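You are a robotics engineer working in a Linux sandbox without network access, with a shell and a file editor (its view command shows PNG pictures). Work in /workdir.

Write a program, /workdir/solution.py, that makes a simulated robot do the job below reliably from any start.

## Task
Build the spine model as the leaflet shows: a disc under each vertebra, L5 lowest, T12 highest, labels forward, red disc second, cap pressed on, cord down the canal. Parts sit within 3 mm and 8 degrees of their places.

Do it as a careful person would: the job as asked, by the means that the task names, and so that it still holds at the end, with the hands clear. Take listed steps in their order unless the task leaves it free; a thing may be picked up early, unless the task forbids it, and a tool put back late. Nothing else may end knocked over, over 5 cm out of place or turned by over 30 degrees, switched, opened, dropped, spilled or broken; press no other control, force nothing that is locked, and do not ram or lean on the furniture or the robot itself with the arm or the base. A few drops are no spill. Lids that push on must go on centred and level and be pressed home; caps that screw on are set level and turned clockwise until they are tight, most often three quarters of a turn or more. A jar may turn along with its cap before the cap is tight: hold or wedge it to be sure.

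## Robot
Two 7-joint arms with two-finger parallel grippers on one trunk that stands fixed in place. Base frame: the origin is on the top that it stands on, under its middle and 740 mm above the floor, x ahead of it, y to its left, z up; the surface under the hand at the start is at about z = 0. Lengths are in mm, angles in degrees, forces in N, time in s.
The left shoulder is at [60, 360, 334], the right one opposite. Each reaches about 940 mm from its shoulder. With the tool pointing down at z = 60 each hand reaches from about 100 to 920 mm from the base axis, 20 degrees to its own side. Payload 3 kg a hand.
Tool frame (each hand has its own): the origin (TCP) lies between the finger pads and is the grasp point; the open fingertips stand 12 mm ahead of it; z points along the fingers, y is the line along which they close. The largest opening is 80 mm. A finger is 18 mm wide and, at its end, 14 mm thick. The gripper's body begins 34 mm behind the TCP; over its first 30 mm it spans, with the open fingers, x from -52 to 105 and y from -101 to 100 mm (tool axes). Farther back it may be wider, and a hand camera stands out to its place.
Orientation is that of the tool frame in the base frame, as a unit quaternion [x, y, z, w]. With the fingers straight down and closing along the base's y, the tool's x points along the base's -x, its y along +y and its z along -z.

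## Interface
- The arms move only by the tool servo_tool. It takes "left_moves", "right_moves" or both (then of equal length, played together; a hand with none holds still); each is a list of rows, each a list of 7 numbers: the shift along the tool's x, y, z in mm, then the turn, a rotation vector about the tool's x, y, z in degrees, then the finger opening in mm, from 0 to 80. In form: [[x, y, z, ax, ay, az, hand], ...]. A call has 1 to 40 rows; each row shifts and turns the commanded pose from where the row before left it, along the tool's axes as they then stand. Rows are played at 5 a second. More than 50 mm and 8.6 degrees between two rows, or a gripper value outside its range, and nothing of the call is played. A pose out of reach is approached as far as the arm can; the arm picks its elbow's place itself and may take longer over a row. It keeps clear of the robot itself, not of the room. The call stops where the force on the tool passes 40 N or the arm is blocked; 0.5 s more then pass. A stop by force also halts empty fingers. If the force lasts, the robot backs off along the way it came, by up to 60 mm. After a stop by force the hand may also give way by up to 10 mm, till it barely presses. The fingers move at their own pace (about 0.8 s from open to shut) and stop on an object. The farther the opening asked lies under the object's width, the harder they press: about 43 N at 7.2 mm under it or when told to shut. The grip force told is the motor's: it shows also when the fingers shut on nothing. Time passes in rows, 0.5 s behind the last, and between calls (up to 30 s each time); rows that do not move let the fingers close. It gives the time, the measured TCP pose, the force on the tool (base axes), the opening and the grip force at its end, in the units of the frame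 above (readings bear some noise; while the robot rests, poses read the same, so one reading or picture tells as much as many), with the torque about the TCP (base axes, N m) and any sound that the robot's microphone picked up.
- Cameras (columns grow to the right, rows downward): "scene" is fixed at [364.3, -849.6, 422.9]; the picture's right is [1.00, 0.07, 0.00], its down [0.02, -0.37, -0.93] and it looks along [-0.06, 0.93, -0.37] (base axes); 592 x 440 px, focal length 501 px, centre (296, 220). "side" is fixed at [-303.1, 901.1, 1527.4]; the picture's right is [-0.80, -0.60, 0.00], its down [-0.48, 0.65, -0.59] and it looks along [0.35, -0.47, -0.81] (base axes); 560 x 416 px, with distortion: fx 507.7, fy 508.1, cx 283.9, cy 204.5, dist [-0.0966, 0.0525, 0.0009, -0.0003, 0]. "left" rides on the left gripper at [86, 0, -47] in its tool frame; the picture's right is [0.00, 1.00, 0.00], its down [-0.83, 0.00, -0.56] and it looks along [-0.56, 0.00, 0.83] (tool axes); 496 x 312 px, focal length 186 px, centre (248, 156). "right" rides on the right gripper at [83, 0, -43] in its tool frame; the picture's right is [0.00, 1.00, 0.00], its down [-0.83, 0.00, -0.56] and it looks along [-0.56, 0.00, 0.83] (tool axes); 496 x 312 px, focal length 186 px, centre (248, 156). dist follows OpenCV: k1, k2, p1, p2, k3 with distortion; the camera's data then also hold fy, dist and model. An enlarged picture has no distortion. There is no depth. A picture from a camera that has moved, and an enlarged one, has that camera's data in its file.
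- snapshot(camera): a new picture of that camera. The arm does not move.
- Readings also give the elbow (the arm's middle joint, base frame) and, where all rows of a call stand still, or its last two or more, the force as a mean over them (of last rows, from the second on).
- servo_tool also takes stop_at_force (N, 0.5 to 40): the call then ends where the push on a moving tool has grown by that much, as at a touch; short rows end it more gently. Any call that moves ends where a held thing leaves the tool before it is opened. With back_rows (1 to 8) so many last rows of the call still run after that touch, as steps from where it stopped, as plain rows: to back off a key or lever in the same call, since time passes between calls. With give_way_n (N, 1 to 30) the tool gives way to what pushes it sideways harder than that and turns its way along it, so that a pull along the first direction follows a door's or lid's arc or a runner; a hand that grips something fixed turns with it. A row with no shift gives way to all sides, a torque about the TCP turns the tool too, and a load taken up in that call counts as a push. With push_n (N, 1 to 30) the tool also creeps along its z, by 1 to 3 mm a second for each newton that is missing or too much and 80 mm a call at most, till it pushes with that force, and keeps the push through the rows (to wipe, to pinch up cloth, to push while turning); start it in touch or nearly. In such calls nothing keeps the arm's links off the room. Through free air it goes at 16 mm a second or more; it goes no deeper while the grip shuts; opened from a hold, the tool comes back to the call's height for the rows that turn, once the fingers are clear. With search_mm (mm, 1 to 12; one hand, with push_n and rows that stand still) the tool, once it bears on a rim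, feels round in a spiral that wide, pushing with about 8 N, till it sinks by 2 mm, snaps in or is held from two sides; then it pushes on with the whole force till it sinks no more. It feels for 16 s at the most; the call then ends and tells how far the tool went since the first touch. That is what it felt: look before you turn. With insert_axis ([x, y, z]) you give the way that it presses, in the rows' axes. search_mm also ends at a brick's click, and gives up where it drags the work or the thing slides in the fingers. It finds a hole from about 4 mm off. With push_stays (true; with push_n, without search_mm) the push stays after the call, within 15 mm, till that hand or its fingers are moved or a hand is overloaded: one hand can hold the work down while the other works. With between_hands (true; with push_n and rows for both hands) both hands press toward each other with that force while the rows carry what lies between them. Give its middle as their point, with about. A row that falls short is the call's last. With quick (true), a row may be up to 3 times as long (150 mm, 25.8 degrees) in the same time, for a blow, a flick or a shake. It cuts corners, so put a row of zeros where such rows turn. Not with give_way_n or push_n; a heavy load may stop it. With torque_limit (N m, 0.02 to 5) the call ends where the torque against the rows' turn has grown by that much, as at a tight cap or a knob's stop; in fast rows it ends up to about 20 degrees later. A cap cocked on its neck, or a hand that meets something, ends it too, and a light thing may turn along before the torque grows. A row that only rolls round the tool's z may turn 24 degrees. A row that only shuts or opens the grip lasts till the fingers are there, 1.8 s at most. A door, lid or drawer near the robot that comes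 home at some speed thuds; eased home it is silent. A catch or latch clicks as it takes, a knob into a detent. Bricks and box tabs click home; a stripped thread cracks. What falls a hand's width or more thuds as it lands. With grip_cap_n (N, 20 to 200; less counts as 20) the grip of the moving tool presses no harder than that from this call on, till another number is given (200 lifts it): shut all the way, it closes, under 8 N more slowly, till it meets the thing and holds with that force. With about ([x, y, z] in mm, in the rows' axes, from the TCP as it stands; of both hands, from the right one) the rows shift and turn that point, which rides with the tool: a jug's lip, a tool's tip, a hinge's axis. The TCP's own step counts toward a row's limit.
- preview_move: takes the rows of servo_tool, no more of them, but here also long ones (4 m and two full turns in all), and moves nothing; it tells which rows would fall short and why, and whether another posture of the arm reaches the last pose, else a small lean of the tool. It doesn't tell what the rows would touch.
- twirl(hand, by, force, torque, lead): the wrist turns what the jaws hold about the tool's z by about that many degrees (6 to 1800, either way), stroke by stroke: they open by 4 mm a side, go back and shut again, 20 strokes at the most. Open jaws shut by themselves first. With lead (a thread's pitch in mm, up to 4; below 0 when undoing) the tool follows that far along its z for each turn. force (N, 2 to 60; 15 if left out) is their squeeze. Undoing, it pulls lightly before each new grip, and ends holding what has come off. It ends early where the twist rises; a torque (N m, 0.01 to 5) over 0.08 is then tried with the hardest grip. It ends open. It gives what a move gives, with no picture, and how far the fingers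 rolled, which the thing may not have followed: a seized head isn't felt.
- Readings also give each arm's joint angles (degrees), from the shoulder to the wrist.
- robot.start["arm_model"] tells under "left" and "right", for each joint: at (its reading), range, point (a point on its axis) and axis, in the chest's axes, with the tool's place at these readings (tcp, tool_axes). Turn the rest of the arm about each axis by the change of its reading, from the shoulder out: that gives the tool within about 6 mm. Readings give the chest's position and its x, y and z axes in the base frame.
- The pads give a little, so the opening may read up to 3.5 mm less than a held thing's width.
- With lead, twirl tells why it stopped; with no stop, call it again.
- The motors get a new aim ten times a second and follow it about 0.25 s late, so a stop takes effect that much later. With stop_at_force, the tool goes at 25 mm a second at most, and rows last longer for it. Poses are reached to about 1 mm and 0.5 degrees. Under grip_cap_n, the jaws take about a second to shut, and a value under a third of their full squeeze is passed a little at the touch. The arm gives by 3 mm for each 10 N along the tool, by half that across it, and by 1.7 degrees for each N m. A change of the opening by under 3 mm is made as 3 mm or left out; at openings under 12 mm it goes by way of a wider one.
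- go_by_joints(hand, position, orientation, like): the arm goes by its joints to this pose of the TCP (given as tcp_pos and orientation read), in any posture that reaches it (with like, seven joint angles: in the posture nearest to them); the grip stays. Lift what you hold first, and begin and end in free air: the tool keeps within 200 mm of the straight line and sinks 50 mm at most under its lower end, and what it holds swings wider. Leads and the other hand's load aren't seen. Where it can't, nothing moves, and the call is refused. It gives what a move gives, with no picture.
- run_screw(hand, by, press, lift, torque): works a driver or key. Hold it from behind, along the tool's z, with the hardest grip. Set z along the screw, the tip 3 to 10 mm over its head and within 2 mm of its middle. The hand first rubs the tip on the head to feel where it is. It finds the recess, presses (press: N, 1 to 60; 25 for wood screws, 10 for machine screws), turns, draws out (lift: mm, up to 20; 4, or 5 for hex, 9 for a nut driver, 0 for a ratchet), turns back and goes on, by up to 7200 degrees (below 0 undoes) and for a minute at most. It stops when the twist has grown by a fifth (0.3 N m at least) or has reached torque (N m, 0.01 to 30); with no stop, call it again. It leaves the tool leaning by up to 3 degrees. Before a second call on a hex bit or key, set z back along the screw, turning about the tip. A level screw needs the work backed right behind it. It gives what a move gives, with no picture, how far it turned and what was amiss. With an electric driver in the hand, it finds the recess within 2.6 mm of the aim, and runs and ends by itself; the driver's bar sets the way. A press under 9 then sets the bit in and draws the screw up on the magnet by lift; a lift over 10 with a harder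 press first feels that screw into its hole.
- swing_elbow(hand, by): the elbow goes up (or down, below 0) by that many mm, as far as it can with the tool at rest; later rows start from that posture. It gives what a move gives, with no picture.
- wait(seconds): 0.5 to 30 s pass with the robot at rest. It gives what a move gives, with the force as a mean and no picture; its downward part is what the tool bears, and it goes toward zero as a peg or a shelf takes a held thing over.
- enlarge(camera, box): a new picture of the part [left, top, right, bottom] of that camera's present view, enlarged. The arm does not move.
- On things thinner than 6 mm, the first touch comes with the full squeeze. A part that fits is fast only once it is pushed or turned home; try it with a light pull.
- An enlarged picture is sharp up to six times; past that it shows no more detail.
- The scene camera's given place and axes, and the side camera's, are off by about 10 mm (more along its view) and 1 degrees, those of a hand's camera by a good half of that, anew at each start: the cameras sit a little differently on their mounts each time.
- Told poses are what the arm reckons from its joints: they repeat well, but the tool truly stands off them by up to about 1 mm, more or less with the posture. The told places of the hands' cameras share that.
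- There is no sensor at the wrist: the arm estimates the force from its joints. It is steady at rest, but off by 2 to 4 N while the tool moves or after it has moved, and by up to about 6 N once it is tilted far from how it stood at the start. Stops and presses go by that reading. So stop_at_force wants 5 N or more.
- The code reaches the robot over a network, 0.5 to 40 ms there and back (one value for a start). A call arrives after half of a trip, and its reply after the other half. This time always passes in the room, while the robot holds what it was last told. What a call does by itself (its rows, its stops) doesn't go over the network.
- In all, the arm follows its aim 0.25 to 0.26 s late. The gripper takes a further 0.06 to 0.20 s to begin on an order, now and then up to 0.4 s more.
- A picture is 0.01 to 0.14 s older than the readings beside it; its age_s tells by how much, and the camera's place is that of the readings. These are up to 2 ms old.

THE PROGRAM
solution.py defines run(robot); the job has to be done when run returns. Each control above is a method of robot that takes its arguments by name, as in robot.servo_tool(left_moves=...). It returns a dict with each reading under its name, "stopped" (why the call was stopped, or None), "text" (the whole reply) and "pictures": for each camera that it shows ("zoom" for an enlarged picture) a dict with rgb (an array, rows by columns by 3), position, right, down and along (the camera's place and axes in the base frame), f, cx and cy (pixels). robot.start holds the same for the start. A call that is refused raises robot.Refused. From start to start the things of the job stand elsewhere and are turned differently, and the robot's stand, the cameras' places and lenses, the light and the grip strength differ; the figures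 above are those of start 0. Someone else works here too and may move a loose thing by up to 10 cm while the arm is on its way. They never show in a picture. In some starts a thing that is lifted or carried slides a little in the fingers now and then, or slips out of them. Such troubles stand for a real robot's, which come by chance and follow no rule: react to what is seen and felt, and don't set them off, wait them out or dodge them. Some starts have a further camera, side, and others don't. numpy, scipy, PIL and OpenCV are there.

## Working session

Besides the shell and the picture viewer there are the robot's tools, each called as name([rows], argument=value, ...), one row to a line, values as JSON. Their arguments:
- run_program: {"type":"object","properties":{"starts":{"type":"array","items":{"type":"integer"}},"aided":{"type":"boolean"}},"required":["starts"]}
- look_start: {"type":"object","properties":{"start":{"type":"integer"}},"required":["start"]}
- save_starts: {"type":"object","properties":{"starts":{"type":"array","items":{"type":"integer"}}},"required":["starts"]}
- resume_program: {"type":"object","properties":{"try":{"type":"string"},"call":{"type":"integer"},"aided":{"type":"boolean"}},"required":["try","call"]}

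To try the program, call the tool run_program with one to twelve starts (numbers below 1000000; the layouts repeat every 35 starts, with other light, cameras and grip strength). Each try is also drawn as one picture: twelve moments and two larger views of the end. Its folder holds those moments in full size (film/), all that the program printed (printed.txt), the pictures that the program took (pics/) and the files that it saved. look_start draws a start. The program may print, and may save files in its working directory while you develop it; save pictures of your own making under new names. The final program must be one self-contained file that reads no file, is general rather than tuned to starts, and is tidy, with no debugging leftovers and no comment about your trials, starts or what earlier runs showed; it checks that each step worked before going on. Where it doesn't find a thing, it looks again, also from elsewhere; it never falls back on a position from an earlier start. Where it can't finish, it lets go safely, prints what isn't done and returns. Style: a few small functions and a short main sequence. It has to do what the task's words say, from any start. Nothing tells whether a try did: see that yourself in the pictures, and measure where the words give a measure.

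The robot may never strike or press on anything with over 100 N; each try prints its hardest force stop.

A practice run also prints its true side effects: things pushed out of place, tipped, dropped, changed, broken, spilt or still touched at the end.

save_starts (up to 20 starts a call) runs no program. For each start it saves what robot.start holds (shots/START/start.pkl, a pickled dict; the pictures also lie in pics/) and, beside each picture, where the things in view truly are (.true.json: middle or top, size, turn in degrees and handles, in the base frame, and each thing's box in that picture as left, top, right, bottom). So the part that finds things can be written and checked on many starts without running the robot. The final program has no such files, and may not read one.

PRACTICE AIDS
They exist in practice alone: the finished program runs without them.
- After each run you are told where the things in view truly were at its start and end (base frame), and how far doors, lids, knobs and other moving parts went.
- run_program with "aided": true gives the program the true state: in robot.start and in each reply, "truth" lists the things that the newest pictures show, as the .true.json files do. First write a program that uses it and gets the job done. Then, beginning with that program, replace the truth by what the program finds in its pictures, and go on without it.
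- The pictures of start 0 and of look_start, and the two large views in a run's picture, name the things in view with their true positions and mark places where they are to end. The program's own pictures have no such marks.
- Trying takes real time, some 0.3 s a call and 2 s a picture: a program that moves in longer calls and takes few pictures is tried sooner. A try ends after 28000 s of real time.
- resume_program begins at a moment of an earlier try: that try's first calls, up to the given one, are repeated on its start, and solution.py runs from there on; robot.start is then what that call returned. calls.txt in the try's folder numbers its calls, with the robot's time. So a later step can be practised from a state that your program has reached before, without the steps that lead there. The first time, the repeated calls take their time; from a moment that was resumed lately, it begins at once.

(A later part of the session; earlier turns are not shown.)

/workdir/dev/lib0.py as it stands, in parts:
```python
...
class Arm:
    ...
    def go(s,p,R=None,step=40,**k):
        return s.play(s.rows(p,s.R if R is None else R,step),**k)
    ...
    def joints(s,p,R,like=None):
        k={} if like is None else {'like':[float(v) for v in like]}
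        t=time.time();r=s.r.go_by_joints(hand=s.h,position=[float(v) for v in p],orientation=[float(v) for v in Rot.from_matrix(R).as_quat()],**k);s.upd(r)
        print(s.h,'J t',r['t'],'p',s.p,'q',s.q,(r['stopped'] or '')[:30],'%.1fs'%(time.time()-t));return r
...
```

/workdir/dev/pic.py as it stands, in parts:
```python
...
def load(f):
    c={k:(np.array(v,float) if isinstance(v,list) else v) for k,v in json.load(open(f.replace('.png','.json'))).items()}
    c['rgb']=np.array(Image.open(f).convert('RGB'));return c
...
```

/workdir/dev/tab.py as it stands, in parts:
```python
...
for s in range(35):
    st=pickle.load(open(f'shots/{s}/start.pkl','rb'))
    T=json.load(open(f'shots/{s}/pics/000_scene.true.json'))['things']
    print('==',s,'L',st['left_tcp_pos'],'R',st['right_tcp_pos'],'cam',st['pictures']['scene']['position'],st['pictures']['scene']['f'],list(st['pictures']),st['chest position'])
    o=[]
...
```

View /workdir/pics/a.png

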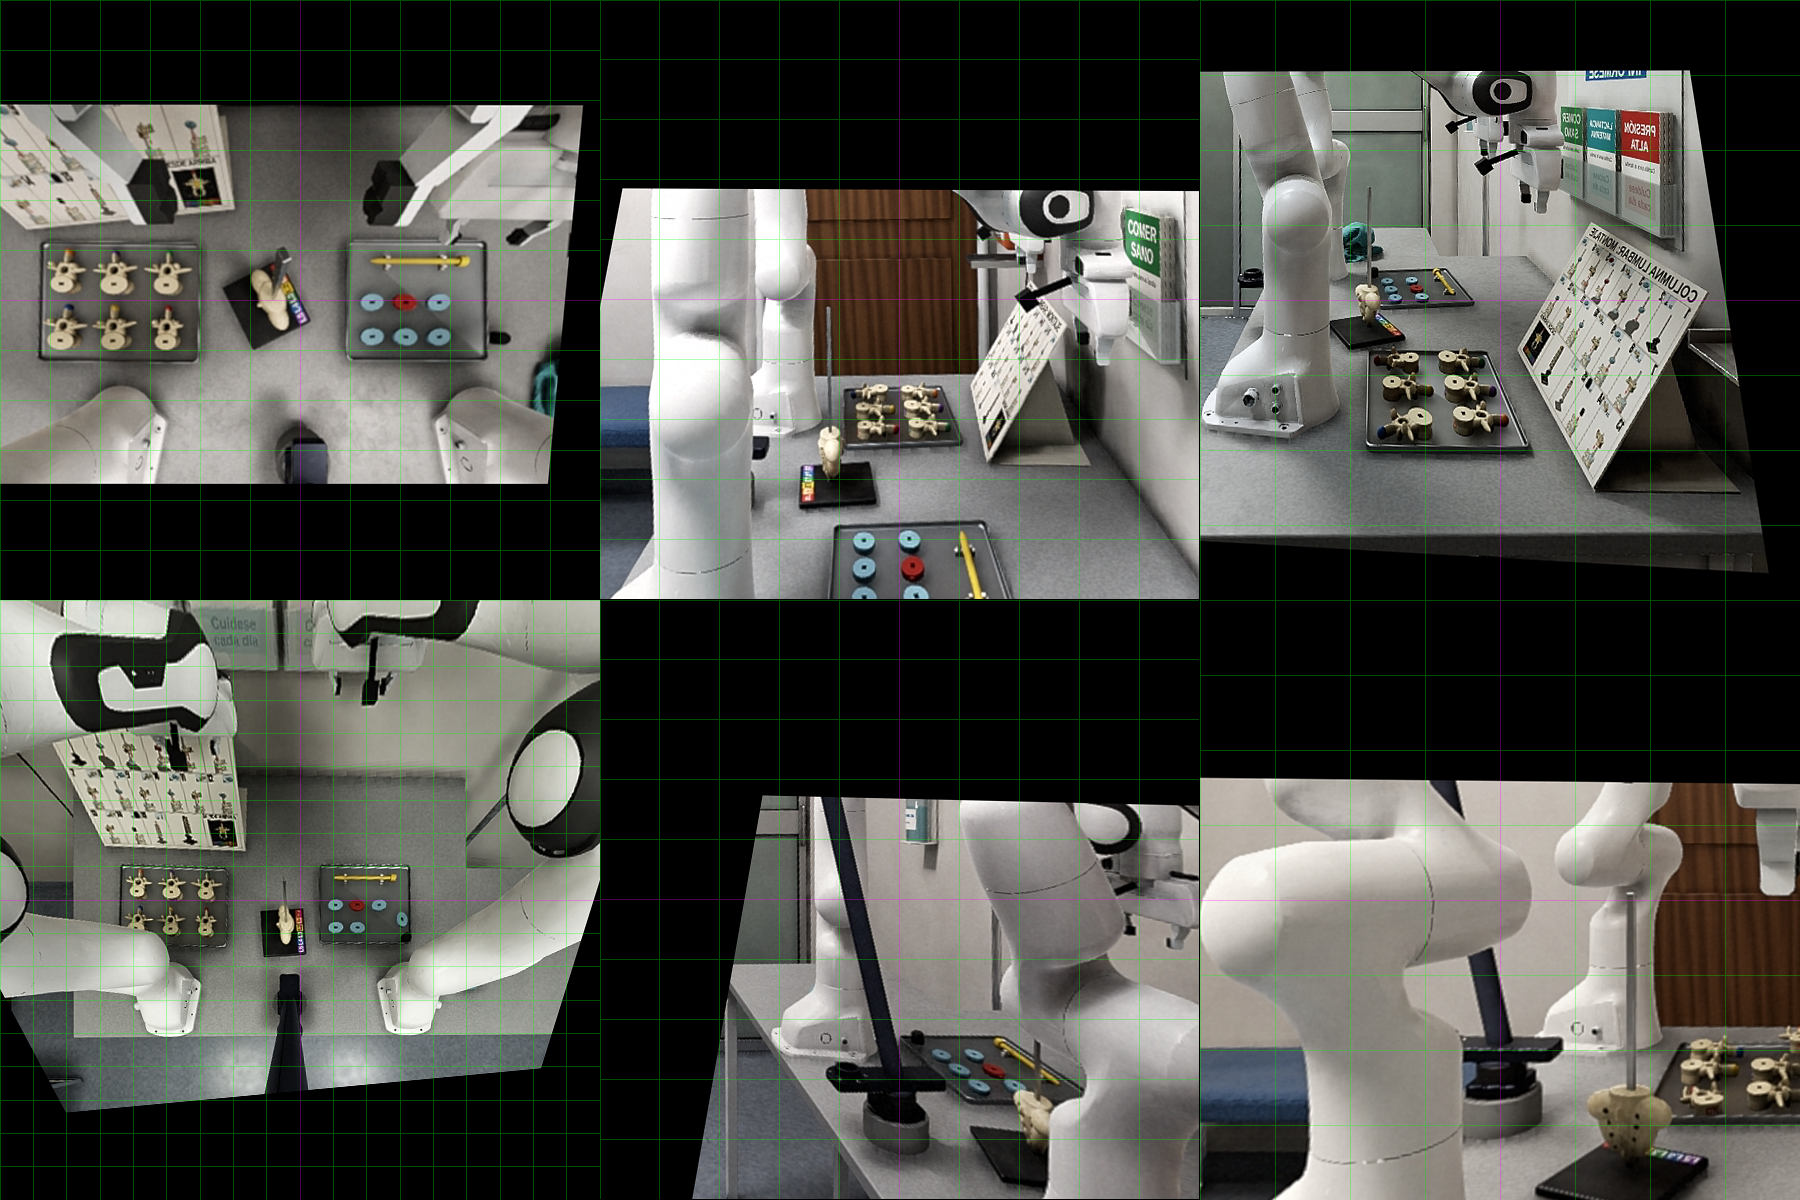

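```bash
cd /workdir; mkdir -p src; cat > src/a_head.py <<'E'
"""Builds the spine model: discs and vertebrae onto the rod, the cap on top, the cord down the canal."""
import itertools

import cv2
import numpy as np
from scipy.optimize import least_squares
from scipy.spatial.transform import Rotation

UP = np.array([0.0, 0.0, 1.0])


class Trouble(Exception):
    """A step did not work."""


# ---------------------------------------------------------------- poses (4 x 4 matrices, mm and degrees)

def pose(place=(0, 0, 0), turn=(0, 0, 0)):
    T = np.eye(4)
    T[:3, :3] = Rotation.from_rotvec(turn, degrees=True).as_matrix()
    T[:3, 3] = place
    return T


def flat(place, yaw):
    return pose(place, (0, 0, yaw))


def tool(place, heading, tilt):
    """Tool pose whose hand leans by tilt toward heading; the camera is then on top, at the opposite side."""
    return flat(place, heading) @ pose(turn=(0, 180 + tilt, 0))


def shifted(T, by):
    return pose(by) @ T


def apply(T, points):
    return np.asarray(points, float) @ T[:3, :3].T + T[:3, 3]


def turn_of(T):
    return Rotation.from_matrix(T[..., :3, :3]).as_rotvec(degrees=True)


def bearing(v):
    return np.degrees(np.arctan2(v[1], v[0]))


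def lean(T):
    return np.degrees(np.arccos(np.clip(T[2, 2], -1, 1)))


def norm(v):
    return np.linalg.norm(v, axis=-1)


inv = np.linalg.inv

E
cat > src/b_chain.py <<'E'

# ---------------------------------------------------------------- the arms' shape and reach

# Balls (x, y, z, radius) that cover the hand, its camera and the fingers, in the tool frame.
HAND = [(0, y, z, r) for y in (-78, -39, 0, 39, 78) for z, r in ((-58, 27), (-100, 33))] + [
    (90, 0, -60, 20), (55, 0, -85, 10), (-40, 0, -68, 17), (0, -42, -5, 16), (0, 42, -5, 16)]
POST = [((-5, 0, 110), (-190, 0, 880), 26), ((-90, 0, 95), (55, 0, 95), 32), ((0, 0, 0), (0, 0, 50), 58)]
WALL_X, LEAFLET_X, CLUTTER_Z = 620, 405, 36


def to_segment(points, a, b):
    a, d = np.asarray(a, float), np.subtract(b, a)
    along = np.clip((points - a) @ d / max(d @ d, 1e-9), 0, 1)
    return norm(points - a - along[..., None] * d)


class Chain:
    """One arm's joints, and balls that cover its links. Every method takes a batch of postures."""

    def __init__(self, model, chest):
        self.zero = np.array(model['at'])
        self.low, self.high = np.array(model['range']).T
        p = self.points = np.array(model['point']) + chest
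        a = self.axes = np.array(model['axis']) / norm(model['axis'])[:, None]
        self.tip = pose(np.add(model['tcp'], chest), turn_of(np.array(model['tool_axes']).T))
        self.shoulder = p[0]
        forearm = p[4] + a[4] * ((p[3] - p[4]) @ a[4])
        balls = [(1, (p[0] + p[2]) / 2, 65), (2, p[3] + 55 * a[3], 62), (2, p[3] - 55 * a[3], 62)]
        balls += [(3, forearm + k * (p[4] - forearm), 60) for k in (0.1, 0.3, 0.5, 0.7)]
        balls += [(4, p[4] + k * a[5] + j * (forearm - p[4]), 55) for k, j in ((-60, 0), (60, 0), (-60, .25), (60, .25))]
        balls += [(5, p[6], 55), (5, p[6] + 60 * self.tip[:3, 2], 48), (5, p[6] - 15 * self.tip[:3, 2], 48)]
        balls += [(6, apply(self.tip, b[:3]), b[3]) for b in HAND]
        self.link, self.centres, self.radii = (np.array(v) for v in zip(*balls))
        foot = self.shoulder * (1, 1, 0)
        self.column = [(foot, foot + 100 * UP, 74), (foot + (-70, 0, 0), foot + (-30, 0, 50), 90),
                       (foot, self.shoulder, 58), (self.shoulder - 30 * UP, self.shoulder, 100)]

    def frames(self, q):
        """The motion of each link from the start posture: (postures, 7, 4, 4)."""
        q = np.atleast_2d(q)
        T = np.zeros(q.shape + (4, 4))
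        turns = ((q - self.zero)[..., None] * self.axes).reshape(-1, 3)
        T[..., :3, :3] = Rotation.from_rotvec(turns, degrees=True).as_matrix().reshape(-1, 7, 3, 3)
        T[..., :3, 3] = self.points - np.einsum('njab,jb->nja', T[..., :3, :3], self.points)
        T[..., 3, 3] = 1
        for j in range(1, 7):
            T[:, j] = T[:, j - 1] @ T[:, j]
        return T

    def tools(self, q):
        return self.frames(q)[:, 6] @ self.tip

    def balls(self, q):
        T = self.frames(q)[:, self.link]
        return np.einsum('njab,jb->nja', T[..., :3, :3], self.centres) + T[..., :3, 3]

    def solve(self, goal, q, steps=40):
        """Postures for the goal, each found from its own first guess, and which of them do reach it."""
        q = np.array(np.atleast_2d(q), float)
        for _ in range(steps):
            T = self.frames(q)
            now = T[:, 6] @ self.tip
            miss = np.hstack([(goal[:3, 3] - now[:, :3, 3]) / 300, np.radians(turn_of(goal @ inv(now)))])
            axes = np.einsum('njab,jb->nja', T[..., :3, :3], self.axes)
            points = np.einsum('njab,jb->nja', T[..., :3, :3], self.points) + T[..., :3, 3]
            J = np.concatenate([np.cross(axes, now[:, None, :3, 3] - points) / 300, axes], 2)
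            for _ in range(2):
                step = (J @ np.linalg.solve(J.transpose(0, 2, 1) @ J + 1e-3 * np.eye(6), miss[..., None]))[..., 0]
                J = J * ~((q <= self.low) & (step < 0) | (q >= self.high) & (step > 0))[..., None]
            step /= np.maximum(1, np.abs(step).max(1, keepdims=True) / 0.4)
            q = np.clip(q + np.degrees(step), self.low, self.high)
        return q, norm(miss) < 0.003

    def slack(self, q):
        """Degrees left to the nearest end of a joint."""
        return np.minimum(q - self.low, self.high - q).min(-1)

    def own_gap(self, balls):
        outer = self.link >= 4
        return np.min([(to_segment(balls[:, outer], a, b) - r - self.radii[outer]).min(1)
                       for a, b, r in self.column], 0)

E
cat > dev/feas.py <<'E'
import pickle,json
exec(open('src/a_head.py').read()+open('src/b_chain.py').read())
rng=np.random.default_rng(0)
def room(ch,B):
    g=[to_segment(B,a,b)-r for a,b,r in POST]+[WALL_X-B[...,0],np.maximum((LEAFLET_X+.65*B[...,2]-B[...,0])/1.19,np.maximum(B[...,2]-265,-80-B[...,1]))]
    g.append(np.where(ch.link<6,B[...,2]-36,999))
    return (np.min(g,0)-ch.radii).min(1)
def best(ch,Ts):
    q=rng.uniform([-160,-60,-150,90,-120,10,-200],[160,90,150,170,120,150,110],(80,7));sc=np.full(80,999.);out=[]
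    for T in Ts:
        q,ok=ch.solve(T,q);B=ch.balls(q)
        sc=np.minimum(sc,np.where(ok,np.min([ch.own_gap(B),room(ch,B),ch.slack(q)*6],0),-99));out.append(q)
    k=sc.argmax();return sc[k],out[0][k]
import sys
for s in range(int(sys.argv[1]),35,2):
    st=pickle.load(open(f'shots/{s}/start.pkl','rb'));TT=json.load(open(f'shots/{s}/pics/000_scene.true.json'))['things']
    C={h:Chain(st['arm_model'][h],st['chest position']) for h in('left','right')};o=[]
    for t in TT:
        n=t['name'];P=flat(t['centre'],t['yaw'])
        if 'sacrum' in n:
            p=apply(P,(0,-10,0))*(1,1,0)
            for h,ds in(('left',(90,270)),('right',(90,270,0,180))):
                o.append(f'ROD{h[0]}'+str([int(best(C[h],[tool(p+z*UP,t['yaw']+d,34) for z in(380,250)])[0]) for d in ds]))
            continue
        if 'vert' in n: h='left';p=apply(P,(0,-27,6));ds=(90,270)
        elif 'disc' in n: h='right';p=apply(P,(0,0,11));ds=(90,270,0,180)
        elif 'cap' in n: h='right';p=apply(P,(0,0,14));ds=bearing(p-C[h].shoulder)-t['yaw']+np.array([-40,0,40])
        else: continue
        r=norm((p-C[h].shoulder)[:2])
        if r>245 and 'vert' not in n or ('vert' in n and r>230 and abs(t['yaw']+90)<20): continue
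        v=[int(best(C[h],[tool(p+z*UP,t['yaw']+d,34) for z in(0,50)])[0]) for d in ds]
        if max(v)<25 or 'vert' in n and v[0]<25: o.append(f'{n[:4]}r{r:.0f}{v}')
    print(s,' '.join(o).replace(', ',','),flush=True)
E
(OMP_NUM_THREADS=1 python3 dev/feas.py 0 > /tmp/f0 & OMP_NUM_THREADS=1 python3 dev/feas.py 1 >/tmp/f1; wait); sort -n /tmp/f0 /tmp/f1; grep -i -n "force\b" runs/008_start0/calls.txt | head -3 | cut -c1-200; head -3 runs/008_start0/calls.txt | cut -c1-200
```

```text
0 RODl[19,152] RODr[177,140,163,114] spinr194[-30,-99,-30,-30] bluer192[-24,-24] yellr163[-24,-99] spinr232[-30,-30,-30,-30] red-r191[-24,-99] end r174[-24,-24,-24]
1 RODl[-4,151] RODr[89,151,152,67] spinr207[-30,-99,-30,-30] bluer217[-24,-24] yellr163[-24,-99] red-r235[-24,-24] end r149[-20,-20,-20]
2 RODl[130,80] RODr[166,95,53,112] spinr166[-30,-33,-30,-99] bluer185[-24,-99] yellr165[-24,-99] spinr232[-30,-30,-30,-30] red-r201[-24,-24] end r207[-20,-20,-20]
3 RODl[176,15] RODr[170,123,61,169] spinr200[-30,-99,-30,-30] bluer193[-24,-24] yellr163[-24,-99] spinr240[-30,-30,-30,-30] red-r189[-24,-99] end r155[-20,-20,-20]
4 RODl[85,191] RODr[101,196,178,68] spinr194[-30,-99,-30,-30] bluer176[-24,-99] yellr164[-24,-99] spinr232[-30,-30,-30,-30] red-r206[-24,-24] end r155[-24,-24,-24]
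5 RODl[-99,145] RODr[123,102,184,95] spinr189[-30,-99,-30,-30] bluer229[-23,-23] yellr168[-24,-99] spinr241[-30,-30,-30,-30] red-r202[-24,-24] end r212[-24,-24,-24]
6 RODl[174,143] RODr[-99,99,13,62] spinr150[-99,-34,-50,-34] bluer193[-24,-99] spinr183[-30,-99,-30,-30] spinr193[-30,-99,-30,-30] oranr333[-32,-37] red-r405[-24,-24]
7 RODl[112,58] RODr[151,89,61,107] spinr207[-30,-99,-30,-30] bluer233[-24,-24] yellr162[-24,-99] spinr243[-30,-30,-30,-30] red-r195[-24,-24] end r198[-24,-24,-24]
8 RODl[22,137] RODr[134,40,184,87] spinr199[-30,-30,-99,-30] bluer187[-24,-99] yellr161[-24,-99] spinr231[-30,-30,-30,-30] red-r195[-24,-24] end r142[-20,-20,-20]
9 RODl[83,87] RODr[101,188,129,99] spinr207[-30,-99,-30,-30] bluer190[-24,-99] yellr168[-24,-99] red-r202[-24,-24] end r212[-20,-20,-20]
10 RODl[126,96] RODr[62,170,110,79] spinr194[-30,-99,-30,-30] bluer200[-24,-24] yellr162[-24,-99] spinr231[-30,-30,-30,-30] red-r181[-24,-99] end r191[-24,-24,-24]
11 RODl[54,138] RODr[170,138,121,108] spinr180[-99,-30,-30,-30] bluer169[-24,-99] yellr156[-24,-99] spinr231[-30,-30,-30,-30] red-r200[-24,-24] end r165[-24,-24,-24]
12 RODl[135,38] RODr[80,180,108,170] spinr154[-99,-30,-30,-33] bluer172[-24,-99] yellr158[-24,-99] spinr232[-30,-30,-30,-30] red-r201[-24,-24] end r175[-24,-24,-24]
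13 RODl[103,52] RODr[-5,122,102,116] spinr190[-30,-99,-30,-30] bluer182[-24,-24] spinr227[-30,-30,-30,-30] yellr186[-24,-24] spinr199[-30,-99,-30,-30] end r242[-24,-24,-24]
14 RODl[132,199] RODr[40,-2,69,-99] spinr187[-34,-34,-34,-34] bluer201[-24,-99] spinr174[-30,-99,-30,-30] spinr179[-30,-99,-30,-30] spinr242[-30,-99,-30,-30] red-r389[-24,-24]
15 RODl[57,90] RODr[99,167,119,86] spinr195[-30,-99,-30,-30] bluer188[-24,-24] yellr157[-24,-99] spinr230[-30,-30,-30,-30] oranr315[-24,-24] red-r184[-24,-99] end r167[-20,-20,-20]
16 RODl[110,-99] RODr[60,88,76,149] spinr194[-30,-99,-30,-30] bluer196[-24,-24] greer354[-24,-31] yellr160[-24,-99] spinr232[-30,-30,-30,-30] red-r183[-24,-99] end r172[-24,-24,-24]
17 RODl[165,18] RODr[101,189,136,199] spinr197[-30,-99,-30,-30] bluer192[-24,-24] yellr157[-24,-99] spinr236[-30,-30,-30,-30] red-r182[-24,-99] end r156[-20,-20,-20]
18 RODl[87,40] RODr[46,147,72,105] spinr199[-30,-99,-30,-30] bluer191[-24,-99] greer340[-24,-24] yellr168[-24,-99] spinr238[-30,-30,-30,-30] red-r202[-24,-24] end r209[-20,-20,-20]
19 RODl[58,146] RODr[147,102,154,129] spinr227[-30,-30,-30,-99] bluer203[-24,-24] yellr170[-24,-99] spinr232[-30,-30,-30,-30] red-r207[-24,-24] end r182[-24,-24,-24]
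20 RODl[56,180] RODr[171,88,188,154] spinr194[-30,-99,-30,-30] bluer173[-24,-99] yellr168[-24,-99] spinr232[-30,-30,-30,-30] red-r215[-24,-24] end r208[-20,-20,-20]
21 RODl[69,147] RODr[191,79,163,144] spinr202[-30,-99,-30,-30] bluer230[-24,-24] yellr157[-24,-99] spinr235[-30,-30,-30,-30] red-r195[-24,-24] end r156[-20,-20,-20]
22 RODl[46,158] RODr[161,158,150,126] spinr196[-30,-30,-30,-30] bluer180[-24,-99] yellr162[-24,-99] red-r200[-24,-24] end r172[-24,-24,-24]
23 RODl[54,139] RODr[150,113,149,118] spinr165[-30,-33,-35,-30] bluer191[-24,-99] yellr169[-24,-99] spinr232[-30,-30,-30,-30] red-r202[-24,-24] end r214[-20,-20,-20]
24 RODl[42,158] RODr[180,158,146,93] spinr202[-30,-99,-30,-30] bluer182[-24,-99] yellr158[-24,-99] red-r193[-24,-24] end r216[-24,-24,-24]
25 RODl[166,21] RODr[80,183,138,199] spinr168[-99,-30,-30,-35] bluer186[-24,-24] yellr158[-24,-99] spinr232[-30,-30,-30,-30] red-r189[-24,-99] end r229[-24,-24,-24]
26 RODl[131,98] RODr[149,-99,26,104] spinr164[-33,-30,-38,-30] bluer153[-24,-99] spinr213[-30,-30,-30,-30] spinr239[-30,-99,-30,-30] yellr180[-24,-99] spinr181[-30,-99,-30,-30] end r147[-24,-24,-24]
27 RODl[141,189] RODr[139,0,-99,145] spinr162[-34,-99,-34,-40] bluer201[-24,-99] spinr198[-30,-99,-30,-30] spinr199[-30,-99,-30,-30] oranr306[-23,-23]
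28 RODl[138,176] RODr[137,47,-99,133] spinr147[-55,-34,-99,-34] bluer200[-24,-24] spinr190[-30,-99,-30,-30] spinr186[-30,-99,-30,-30] end r231[-24,-24,-24]
29 RODl[108,156] RODr[129,103,140,172] spinr169[-30,-99,-33,-30] bluer189[-24,-24] yellr161[-24,-99] red-r190[-24,-99] end r217[-20,-20,-20]
30 RODl[148,129] RODr[194,61,77,147] spinr157[-30,-99,-43,-30] bluer157[-24,-99] spinr243[-30,-30,-30,-30] spinr244[-30,-99,-30,-30] yellr172[-24,-99] spinr202[-30,-30,-30,-30] end r230[-24,-24,-24]
31 RODl[36,136] RODr[72,25,137,8] spinr140[-30,-99,-41,-30] bulgr229[-30,-30,-30,-30] bluer118[-99,-99] spinr222[-30,-30,-30,-30] spinr205[-30,-99,-30,-30] yellr140[-24,-99] spinr174[-30,-30,-30,-30] oranr226[-24,-99] red-r250[-24,-24] end r164[-20,-20,-20]
32 RODl[94,169] RODr[117,164,173,130] spinr130[-34,-70,-99,-34] bluer174[-24,-99] yellr162[-24,-99] spinr232[-30,-30,-30,-30] red-r235[-99,-24] end r167[-20,-20,-20]
33 RODl[41,147] RODr[113,23,168,41] spinr177[-30,-99,-30,-30] bluer158[-24,-99] spinr243[-30,-30,-30,-30] spinr244[-30,-99,-30,-30] yellr172[-24,-99] spinr202[-30,-30,-30,-30] end r237[-24,-24,-24]
34 RODl[143,147] RODr[155,90,151,181] spinr145[-42,-34,-99,-34] bluer187[-24,-24] yellr161[-24,-99] spinr232[-30,-30,-30,-30] red-r193[-24,-99] end r225[-20,-20,-20]
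1 1.9 s servo_tool
2 2.6 s servo_tool
3 5.5 s servo_tool
```

```bash
cd /workdir; python3 - <<'E'
s=open('src/b_chain.py').read()
s=s.replace("[(5, p[6], 55), (5, p[6] + 60 * self.tip[:3, 2], 48), (5, p[6] - 15 * self.tip[:3, 2], 48)]","[(5, apply(self.tip, (0, 0, z)), r) for z, r in ((-140, 60), (-195, 55), (-235, 50))]")
open('src/b_chain.py','w').write(s)
s=open('dev/feas.py').read()
s=s.replace("(('left',(90,270)),('right',(90,270,0,180)))","(('left',(90,)),)").replace("max(v)<25 or 'vert' in n and v[0]<25","max(v)<18 or 'vert' in n and v[0]<18")
open('dev/feas.py','w').write(s)
E
(OMP_NUM_THREADS=1 python3 dev/feas.py 0 > /tmp/f0 & OMP_NUM_THREADS=1 python3 dev/feas.py 1 >/tmp/f1; wait); sort -n /tmp/f0 /tmp/f1 | paste -sd'|'
```

```text
0 RODl[19]|1 RODl[-4] bluer217[2,46] yellr163[16,-99] red-r235[17,46] end r149[-8,8,-7]|2 RODl[130] spinr166[0,-33,15,-99]|3 RODl[176] end r155[-2,14,0]|4 RODl[86] end r155[-1,13,-1]|5 RODl[-99]|6 RODl[174] spinr150[-99,3,-50,-3] oranr333[-32,-37]|7 RODl[111] bluer233[-22,46]|8 RODl[22] end r142[-12,1,-12]|9 RODl[85]|10 RODl[103]|11 RODl[55] yellr156[10,-99]|12 RODl[135] spinr154[-99,10,-1,-33] yellr158[12,-99]|13 RODl[103] bluer182[-12,5] yellr186[3,-15]|14 RODl[125]|15 RODl[58] yellr157[15,-99] oranr315[-14,-17]|16 RODl[110] greer354[13,-35]|17 RODl[165] yellr157[16,-99] end r156[-2,14,0]|18 RODl[87] greer340[-19,-21]|19 RODl[59] bluer203[16,2]|20 RODl[55]|21 RODl[70] bluer230[-15,46] yellr157[14,-99] end r156[0,11,0]|22 RODl[46] yellr162[17,-99]|23 RODl[54] spinr165[2,-33,-35,2]|24 RODl[42] yellr158[15,-99]|25 RODl[166] spinr168[-99,14,-3,-35] yellr158[16,-99]|26 RODl[133] spinr164[-36,6,-38,-1] bluer153[11,-99] end r147[-7,6,-7]|27 RODl[134] spinr162[12,-99,6,-40] oranr306[-16,2]|28 RODl[129] spinr147[-55,0,-99,-3]|29 RODl[113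] spinr169[10,-99,-33,-1]|30 RODl[147] spinr157[8,-99,-43,9] bluer157[14,-99]|31 RODl[36] spinr140[0,-99,-41,-18] bluer118[-99,-99] yellr140[-17,-99] spinr174[6,-27,-25,12]|32 RODl[95] spinr130[1,-70,-99,-13] yellr162[16,-99] red-r235[-99,46]|33 RODl[41] bluer158[14,-99] yellr172[17,-99]|34 RODl[146] spinr145[-42,-6,-99,2]
```

```bash
cd /workdir; python3 - <<'E'
s=open('src/b_chain.py').read()
a=s.index("        forearm = p[4]"); b=s.index("    def frames")
s=s[:a]+'''        forearm, side = a[4] * ((p[3] - p[4]) @ a[4]), a[0, 2] * a[5]
        balls = [(0, p[0] + k * a[1], 58) for k in (-70, 0, 70)]
        balls += [(0, p[0] - k * UP - j * a[0, 2] * a[1], r) for k, j, r in
                  ((70, 45, 58), (130, 10, 57), (180, 0, 57), (220, 0, 60), (270, 0, 67), (320, 0, 73))]
        balls += [(1, (p[0] + p[2]) / 2, 60), (2, p[3] + 55 * a[3], 60), (2, p[3] - 55 * a[3], 60)]
        balls += [(3, p[4] + k * forearm, 58) for k in (0.95, 0.75)]
        balls += [(4, p[4] + k * forearm + j * side, r) for k, j, r in
                  ((0.55, 0, 58), (0.4, 50, 45), (0.25, 80, 35), (0.12, 80, 42), (0, 80, 52), (0, 10, 50))]
        balls += [(5, apply(self.tip, (0, 0, z)), 48) for z in (-140, -190, -240)]
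        balls += [(6, apply(self.tip, b[:3]), b[3]) for b in HAND]
        self.link, self.centres, self.radii = (np.array(v) for v in zip(*balls))

'''+s[b:]
a=s.index("    def own_gap")
s=s[:a]+'''    def own_gap(self, balls):
        """Room between the wrist or hand and the arm's own column and foot."""
        inner, outer = self.link <= 1, self.link >= 4
        gaps = (norm(balls[:, outer, None] - balls[:, None, inner]) - self.radii[inner]).min(2)
        heel = self.shoulder * (1, 1, 0) - (75, 0, 0)
        return (np.minimum(gaps, norm(balls[:, outer] - heel) - 100) - self.radii[outer]).min(1)

'''
s=s.replace("(90, 0, -60, 20),","(0, -70, -140, 30), (0, 70, -140, 30), (90, 0, -60, 20),")
open('src/b_chain.py','w').write(s)
E
cat dev/lib0.py src/a_head.py src/b_chain.py > solution.py; cat >> solution.py <<'E'
def run(robot):
    import io,contextlib
    L=Arm(robot,'left');ch=Chain(robot.start['arm_model']['left'],robot.start['chest position']);rng=np.random.default_rng(1)
    def pair(q):
        B=ch.balls(q)[0];i=np.where(ch.link<=1)[0];o=np.where(ch.link>=4)[0]
        D=norm(B[o][:,None]-B[i])-ch.radii[i]-ch.radii[o][:,None];a,b=np.unravel_index(D.argmin(),D.shape);return int(D.min()),int(o[a]),int(i[b])
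    out=[]
    with contextlib.redirect_stdout(io.StringIO()):
      L.go([400,300,350])
      for n in range(26):
        az=rng.uniform(-65,-55);d=np.array([np.cos(np.radians(az)),np.sin(np.radians(az)),0]);hd=rng.uniform(-70,70);tl=rng.uniform(28,44)
        at=lambda r,z:tool(ch.shoulder*(1,1,0)+r*d+z*UP,az+hd,tl)
        q=rng.uniform([-160,-60,-150,90,-120,10,-200],[160,90,150,170,120,150,110],(80,7))
        q,ok=ch.solve(at(160,25),q);sc=np.where(ok,np.minimum(ch.own_gap(ch.balls(q)),ch.slack(q)*3)-.03*norm(q-L.q),-999);k=sc.argmax()
        if not ok[k]: continue
        T=at(200,60);q1,_=ch.solve(T,q[k]);t0=L.last['t'];dq=np.abs(q1[0]-L.q).max()
        try:
            L.joints(T[:3,3],T[:3,:3],q1[0]);e=np.abs(q1[0]-L.q).max();dt=L.last['t']-t0
            T=at(200,25);L.go(T[:3,3]);q2=np.array(L.q)
            r=L.go(at(90,25)[:3,3],step=12)
            Tn=np.eye(4);Tn[:3,:3]=L.R;Tn[:3,3]=L.p
            out.append(f'hd{hd:.0f} tl{tl:.0f} dq{dq:.0f} dt{dt:.1f} e{e:.0f} r{norm((L.p-ch.shoulder)[:2]):.0f} {pair(L.q)} slack{ch.slack(np.array(L.q)):.0f} drift{np.abs(ch.solve(Tn,q2)[0][0]-L.q).max():.0f} '+str(r['stopped'])[:20]+str([v[:80] for k,v in r.items() if 'short' in k]))
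            L.go(at(220,90)[:3,3])
        except robot.Refused as e: out.append(f'hd{hd:.0f} tl{tl:.0f} refused {pair(q1[0])} dq{dq:.0f} {e}'[:260])
    print('\n'.join(out))
E
```

```text
(no output)
```

run_program(starts=[0])

```text
start 0: the program ran to its end; ended at 87 s after 66 calls; force stops 7, the hardest at 159 N; side effects: none; picture: runs/009_start0/film.png
truly, at the start (base frame, mm): sacrum stand middle [296.0, 68.0, 161.0], turned 27.0 degrees; spinal disc middle [233.0, -272.0, 9.0], turned -81.0 degrees; purple-tipped vertebra middle [357.0, 361.0, 20.0], turned -85.0 degrees; bulging disc middle [301.0, -206.0, 9.0], turned -96.0 degrees; blue-tipped vertebra middle [251.0, 458.0, 20.0], turned -94.0 degrees; spinal disc middle [233.0, -140.0, 9.0], turned -86.0 degrees; green-tipped vertebra middle [357.0, 259.0, 20.0], turned -90.0 degrees; spinal disc middle [301.0, -272.0, 9.0], turned -81.0 degrees; yellow-tipped vertebra middle [250.0, 362.0, 20.0], turned -85.0 degrees; spinal disc middle [233.0, -206.0, 9.0], turned -96.0 degrees; orange-tipped vertebra middle [359.0, 457.0, 20.0], turned -94.0 degrees; spinal disc middle [301.0, -140.0, 9.0], turned -86.0 degrees; red-tipped vertebra middle [250.0, 260.0, 20.0], turned -90.0 degrees; spinal cord rod middle [381.0, -228.0, 18.0], turned 180.0 degrees; end cap middle [231.0, -391.0, 12.0], turned -87.0 degrees; health booklet middle [684.0, 274.0, 388.0], turned -90.0 degrees
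truly, at the end (base frame, mm): sacrum stand middle [264.0, -9.0, 161.0], turned 12.0 degrees; spinal disc middle [233.0, -272.0, 9.0], turned -81.0 degrees; purple-tipped vertebra middle [328.0, 367.0, 20.0], turned -93.0 degrees; bulging disc middle [301.0, -206.0, 9.0], turned -96.0 degrees; blue-tipped vertebra middle [235.0, 477.0, 20.0], turned -102.0 degrees; spinal disc middle [233.0, -140.0, 9.0], turned -86.0 degrees; green-tipped vertebra middle [305.0, 295.0, 20.0], turned -72.0 degrees; spinal disc middle [301.0, -272.0, 9.0], turned -81.0 degrees; yellow-tipped vertebra middle [222.0, 381.0, 20.0], turned -93.0 degrees; spinal disc middle [233.0, -206.0, 9.0], turned -96.0 degrees; orange-tipped vertebra middle [342.0, 461.0, 20.0], turned -103.0 degrees; spinal disc middle [301.0, -140.0, 9.0], turned -86.0 degrees; red-tipped vertebra middle [180.0, 319.0, 20.0], turned 140.0 degrees; spinal cord rod middle [381.0, -228.0, 18.0], turned 180.0 degrees; end cap middle [231.0, -391.0, 12.0], turned -87.0 degrees; vertebra tray middle [269.0, 373.0, 7.0], turned -99.0 degrees
hd63 tl30 dq153 dt4.3 e5 r202 (67, 31, 7) slack3 drift0 stopped in row 3 (le[]
hd2 tl30 dq134 dt1.9 e113 r209 (46, 32, 6) slack-0 drift1 None[]
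hd60 tl30 dq71 dt2.8 e6 r171 (39, 31, 7) slack7 drift3 None[]
hd-58 tl28 dq314 dt5.2 e132 r222 (31, 22, 0) slack6 drift0 None[]
hd50 tl39 refused (89, 39, 7) dq112 it found no way there; nothing moved
hd3 tl40 refused (93, 35, 5) dq101 it found no way there; nothing moved
hd-46 tl40 refused (91, 38, 7) dq82 it found no way there; nothing moved
hd-18 tl39 refused (93, 35, 5) dq94 it found no way there; nothing moved
hd-62 tl30 dq122 dt4.4 e1 r173 (39, 23, 7) slack8 drift2 None[]
hd-34 tl29 dq28 dt4.7 e113 r161 (42, 35, 6) slack4 drift0 None[]
hd66 tl36 refused (65, 31, 7) dq118 it found no way there; nothing moved
hd24 tl41 refused (97, 35, 5) dq34 it found no way there; nothing moved
hd-54 tl34 dq17 dt1.5 e5 r151 (34, 38, 8) slack3 drift0 None[]
hd-68 tl44 dq114 dt3.4 e5 r171 (38, 23, 7) slack6 drift0 None[]
hd22 tl40 refused (95, 35, 5) dq106 it found no way there; nothing moved
hd37 tl37 dq121 dt3.6 e6 r147 (41, 39, 8) slack7 drift4 None[]
hd-60 tl33 dq61 dt2.2 e5 r166 (38, 23, 7) slack3 drift1 None[]
hd-44 tl44 refused (93, 38, 7) dq19 it found no way there; nothing moved
hd-8 tl34 refused (82, 35, 5) dq30 it found no way there; nothing moved
hd63 tl39 refused (72, 31, 7) dq71 it found no way there; nothing moved
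hd-32 tl29 dq20 dt1.3 e12 r161 (42, 35, 6) slack4 drift0 None[]
hd20 tl36 dq29 dt1.5 e5 r154 (40, 35, 6) slack7 drift0 None[]
hd62 tl44 refused (75, 31, 7) dq27 it found no way there; nothing moved
hd-46 tl34 refused (90, 14, 9) dq51 it found no way there; nothing moved
hd26 tl40 refused (97, 35, 5) dq30 it found no way there; nothing moved
hd64 tl33 dq112 dt3.6 e4 r174 (39, 31, 7) slack5 drift0 None[]
```

```bash
cd /workdir; cat > src/c_arm.py <<'E'

# ---------------------------------------------------------------- moving

TILT = 34            # at this lean the hand's camera looks straight down, and the rod passes the hand
BODY_GAP = 43        # the robot keeps this far from itself
ROOM_GAP = 6
FLY_Z = 400


def between(a, b, step, turn_step=8):
    """Poses on the straight way from a (left out) to b."""
    shift, turn = b[:3, 3] - a[:3, 3], turn_of(inv(a) @ b)
    n = max(1, int(np.ceil(max(norm(shift) / step, norm(turn) / turn_step))))
    return [shifted(a @ pose(turn=turn * k / n), shift * k / n) for k in range(1, n + 1)]


class Arm:
    def __init__(self, robot, side):
        self.robot, self.side, self.sign = robot, side, 1 if side == 'left' else -1
        self.chain = Chain(robot.start['arm_model'][side], robot.start['chest position'])
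        self.other = None
        self.stand = None
        self.opening = 80
        self.camera_fix = np.eye(4)
        self.read(robot.start)
        self.mount = inv(self.T) @ told_pose(robot.start['pictures'][side])

    def read(self, reply):
        self.T = pose(reply[self.side + '_tcp_pos'])
        self.T[:3, :3] = Rotation.from_quat(reply[self.side + '_orientation']).as_matrix()
        self.q = np.array(reply[self.side + '_joint angles'])
        self.width = reply[self.side + '_grip_width']
        self.force = np.array(reply[self.side + '_ft_force'])
        return reply

    def rows(self, rows, **options):
        """Plays the rows; tells whether they ran to their end."""
        for k in range(0, len(rows), 40):
            moves = [[*map(float, row), float(self.opening)] for row in rows[k:k + 40]]
            if self.read(self.robot.servo_tool(**{self.side + '_moves': moves}, **options))['stopped']:
                return False
        return True

    def move(self, *route, step=40, **options):
        path = [self.T]
        for goal in route:
            path += between(path[-1], goal, step)
        steps = [inv(a) @ b for a, b in zip(path, path[1:])]
        return self.rows([[*s[:3, 3], *turn_of(s)] for s in steps], **options)

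    def rise(self, by, **options):
        return self.move(shifted(self.T, by * UP), **options)

    def settle(self, goal, within=0.15):
        for _ in range(5):
            self.move(goal)
            if norm((goal - self.T)[:2, 3]) < within and abs((goal - self.T)[2, 3]) < 0.6:
                break

    def grip(self, opening):
        self.opening = opening
        self.rows([[0] * 6])

    def home(self, heading=0):
        middle = 0 if self.stand is None else self.stand[1, 3]
        return tool((390, middle + 360 * self.sign, FLY_Z), heading, TILT)

    def margin(self, q, at_rod):
        """How many mm each posture has to spare: to the robot itself, to the room and to the joints' ends."""
        chain, other = self.chain, self.other.chain
        balls, hand = chain.balls(q), chain.link == 6
        x, y, z = np.moveaxis(balls, -1, 0)
        body = [to_segment(balls, a, b) - r for a, b, r in POST]
        body.append((norm(balls[:, :, None] - other.balls(self.other.q)[0]) - other.radii).min(2))
        leaflet = np.max([(LEAFLET_X + 0.65 * z - x) / 1.2, z - 265, -80 - y], 0)
        room = [WALL_X - x, leaflet, np.where(hand, np.inf, z - CLUTTER_Z)]
        if self.stand is not None:
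            room += [to_segment(balls, *apply(self.stand, [(-35, 0, 85), (35, 0, 85)])) - 20]
            rod = to_segment(balls, *apply(self.stand, [(0, 0, 0), (0, 0, ROD_TOP)])) - 15
            spine = to_segment(balls, *apply(self.stand, [(0, 25, 130), (0, 25, ROD_TOP - 40)])) - 48
            room += [np.where(hand & at_rod, np.inf, np.minimum(rod, spine))]
        spare = (np.minimum(np.min(body, 0) - BODY_GAP, np.min(room, 0) - ROOM_GAP) - chain.radii).min(1)
        return np.min([spare, chain.own_gap(balls) - BODY_GAP, 4 * (chain.slack(q) - 3)], 0)

    def trace(self, q, route, at_rod):
        """The least margin on the route for each posture that it may be begun in."""
        least = np.full(len(q), np.inf)
        for a, b in zip(route[:1] + route, route):
            for goal in between(a, b, 45, 14):
                q, reached = self.chain.solve(goal, q, 4)
                least = np.minimum(least, np.where(reached, self.margin(q, at_rod), -np.inf))
        return least

    def postures(self, route, at_rod=False):
        """Postures at the route's first pose from which the whole route is clear, the best first."""
        guesses = np.random.default_rng(0).uniform((-150, -60, -150, 80, -130, 0, -200),
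                                                   (150, 90, 150, 170, 130, 150, 110), (70, 7))
        q, reached = self.chain.solve(route[-1], np.vstack([self.q, guesses]))
        q = q[reached & (self.margin(q, at_rod) > 0)]
        for a, b in zip(route[::-1], route[-2::-1]):
            for goal in between(a, b, 45, 14) if len(q) else []:
                q = self.chain.solve(goal, q, 4)[0]
        least = self.trace(q, route, at_rod) if len(q) else np.zeros(0)
        order = np.argsort(0.1 * norm(q - self.q) - np.minimum(least, 25))
        return q[order[least[order] > 0]]

    def begin(self, route, at_rod=False):
        """Goes to the route's first pose, in a posture from which the rest is clear. Tells whether it could."""
        straight = self.trace(self.q[None], [self.T] + route, at_rod)[0]
        if straight > 0:
            return self.move(route[0])
        for like in self.postures(route, at_rod)[:12:3]:
            try:
                self.read(self.robot.go_by_joints(
                    hand=self.side, position=route[0][:3, 3].tolist(), like=like.tolist(),
                    orientation=Rotation.from_matrix(route[0][:3, :3]).as_quat().tolist()))
            except self.robot.Refused:
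                continue
            if self.trace(self.q[None], [self.T] + route, at_rod)[0] > -4:
                return True
        return False

    def picture(self, around=None, radius=0):
        """The hand camera's whole view, or a close-up of a ball in the room."""
        if around is None:
            return Picture(self.robot.snapshot(camera=self.side)['pictures'][self.side], self.camera_fix)
        whole = Picture(self.robot.start['pictures'][self.side])
        whole.pose = self.T @ self.mount @ self.camera_fix
        ring = whole.pixels(around + radius * np.vstack([whole.pose[:3, :2].T, -whole.pose[:3, :2].T]))
        size = np.array(whole.rgb.shape[1::-1])
        half = size * np.clip((np.ptp(ring, axis=0) / size).max(), 1 / 6, 0.9) / 2
        middle = np.clip(ring.mean(0), half, size - half)
        reply = self.robot.enlarge(camera=self.side, box=[*(middle - half).tolist(), *(middle + half).tolist()])
        return Picture(reply['pictures']['zoom'], self.camera_fix)

E
cat > src/d_pic.py <<'E'

# ---------------------------------------------------------------- pictures

def told_pose(data):
    T = pose(data['position'])
    T[:3, :3] = Rotation.from_matrix(np.column_stack([data['right'], data['down'], data['along']])).as_matrix()
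    return T


class Picture:
    def __init__(self, data, fix=np.eye(4)):
        self.rgb = data['rgb'].astype(np.float32)
        self.f, self.centre = data['f'], np.array([data['cx'], data['cy']])
        self.told = told_pose(data)
        self.pose = self.told @ fix

    def pixels(self, points):
        p = apply(inv(self.pose), points)
        return self.centre + self.f * p[..., :2] / np.maximum(p[..., 2:], 1)
E
cat src/[a-d]_*.py > solution.py; cat >> solution.py <<'E'
ROD_TOP=321
def run(robot):
    np.set_printoptions(precision=2,suppress=True)
    L,R=Arm(robot,'left'),Arm(robot,'right');L.other=R;R.other=L
    TT=robot.start['truth'];st=[t for t in TT if 'sacrum' in t['name']][0]
    S=flat(np.array(st['centre'])*(1,1,0),st['yaw'])@pose((0,-10,0));L.stand=R.stand=S
    import pickle;out={}
    def keep(n,p): out[n]=dict(rgb=p.rgb.astype(np.uint8),f=p.f,cx=p.centre[0],cy=p.centre[1],position=p.told[:3,3],right=p.told[:3,0],down=p.told[:3,1],along=p.told[:3,2])
    for A in (R,L):
        A.move(shifted(A.T,(-20,0,FLY_Z-A.T[2,3])),A.home());keep(A.side,A.picture())
    for i,t in enumerate(TT):
        if 'health' in t['name']: continue
        A=L if 'vert' in t['name'] or 'sacr' in t['name'] else R
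        keep(f"{t['name']}{i}",A.picture(np.array(t['centre'])*(1,1,.05 if 'sacr' in t['name'] else 1),110 if 'sacr' in t['name'] or 'cord' in t['name'] else 75))
    for A in (L,R):
        for d in (90,270):
            T=S@tool((0,0,385),d,TILT);T=shifted(T,(S[:3,3]-(T@A.mount)[:3,3])*(1,1,0))
            route=[A.home(st['yaw']+d),T]
            if len(A.postures(route)) and A.begin(route): break
        else: print('no way');continue
        for k in (-20,0,20):
            G=T@pose((0,k,0));e=[]
            for j in range(4 if k==0 else 1): A.move(G);e.append((A.T-G)[:3,3])
            if k==0: print(A.side,d,*e,turn_of(inv(G)@A.T))
            keep(f'rod{A.side}{k}',A.picture(apply(S,(0,0,321)),20))
        A.move(route[0])
    out['truth']=TT;pickle.dump(out,open('data.pkl','wb'))
E
```

```text
(no output)
```

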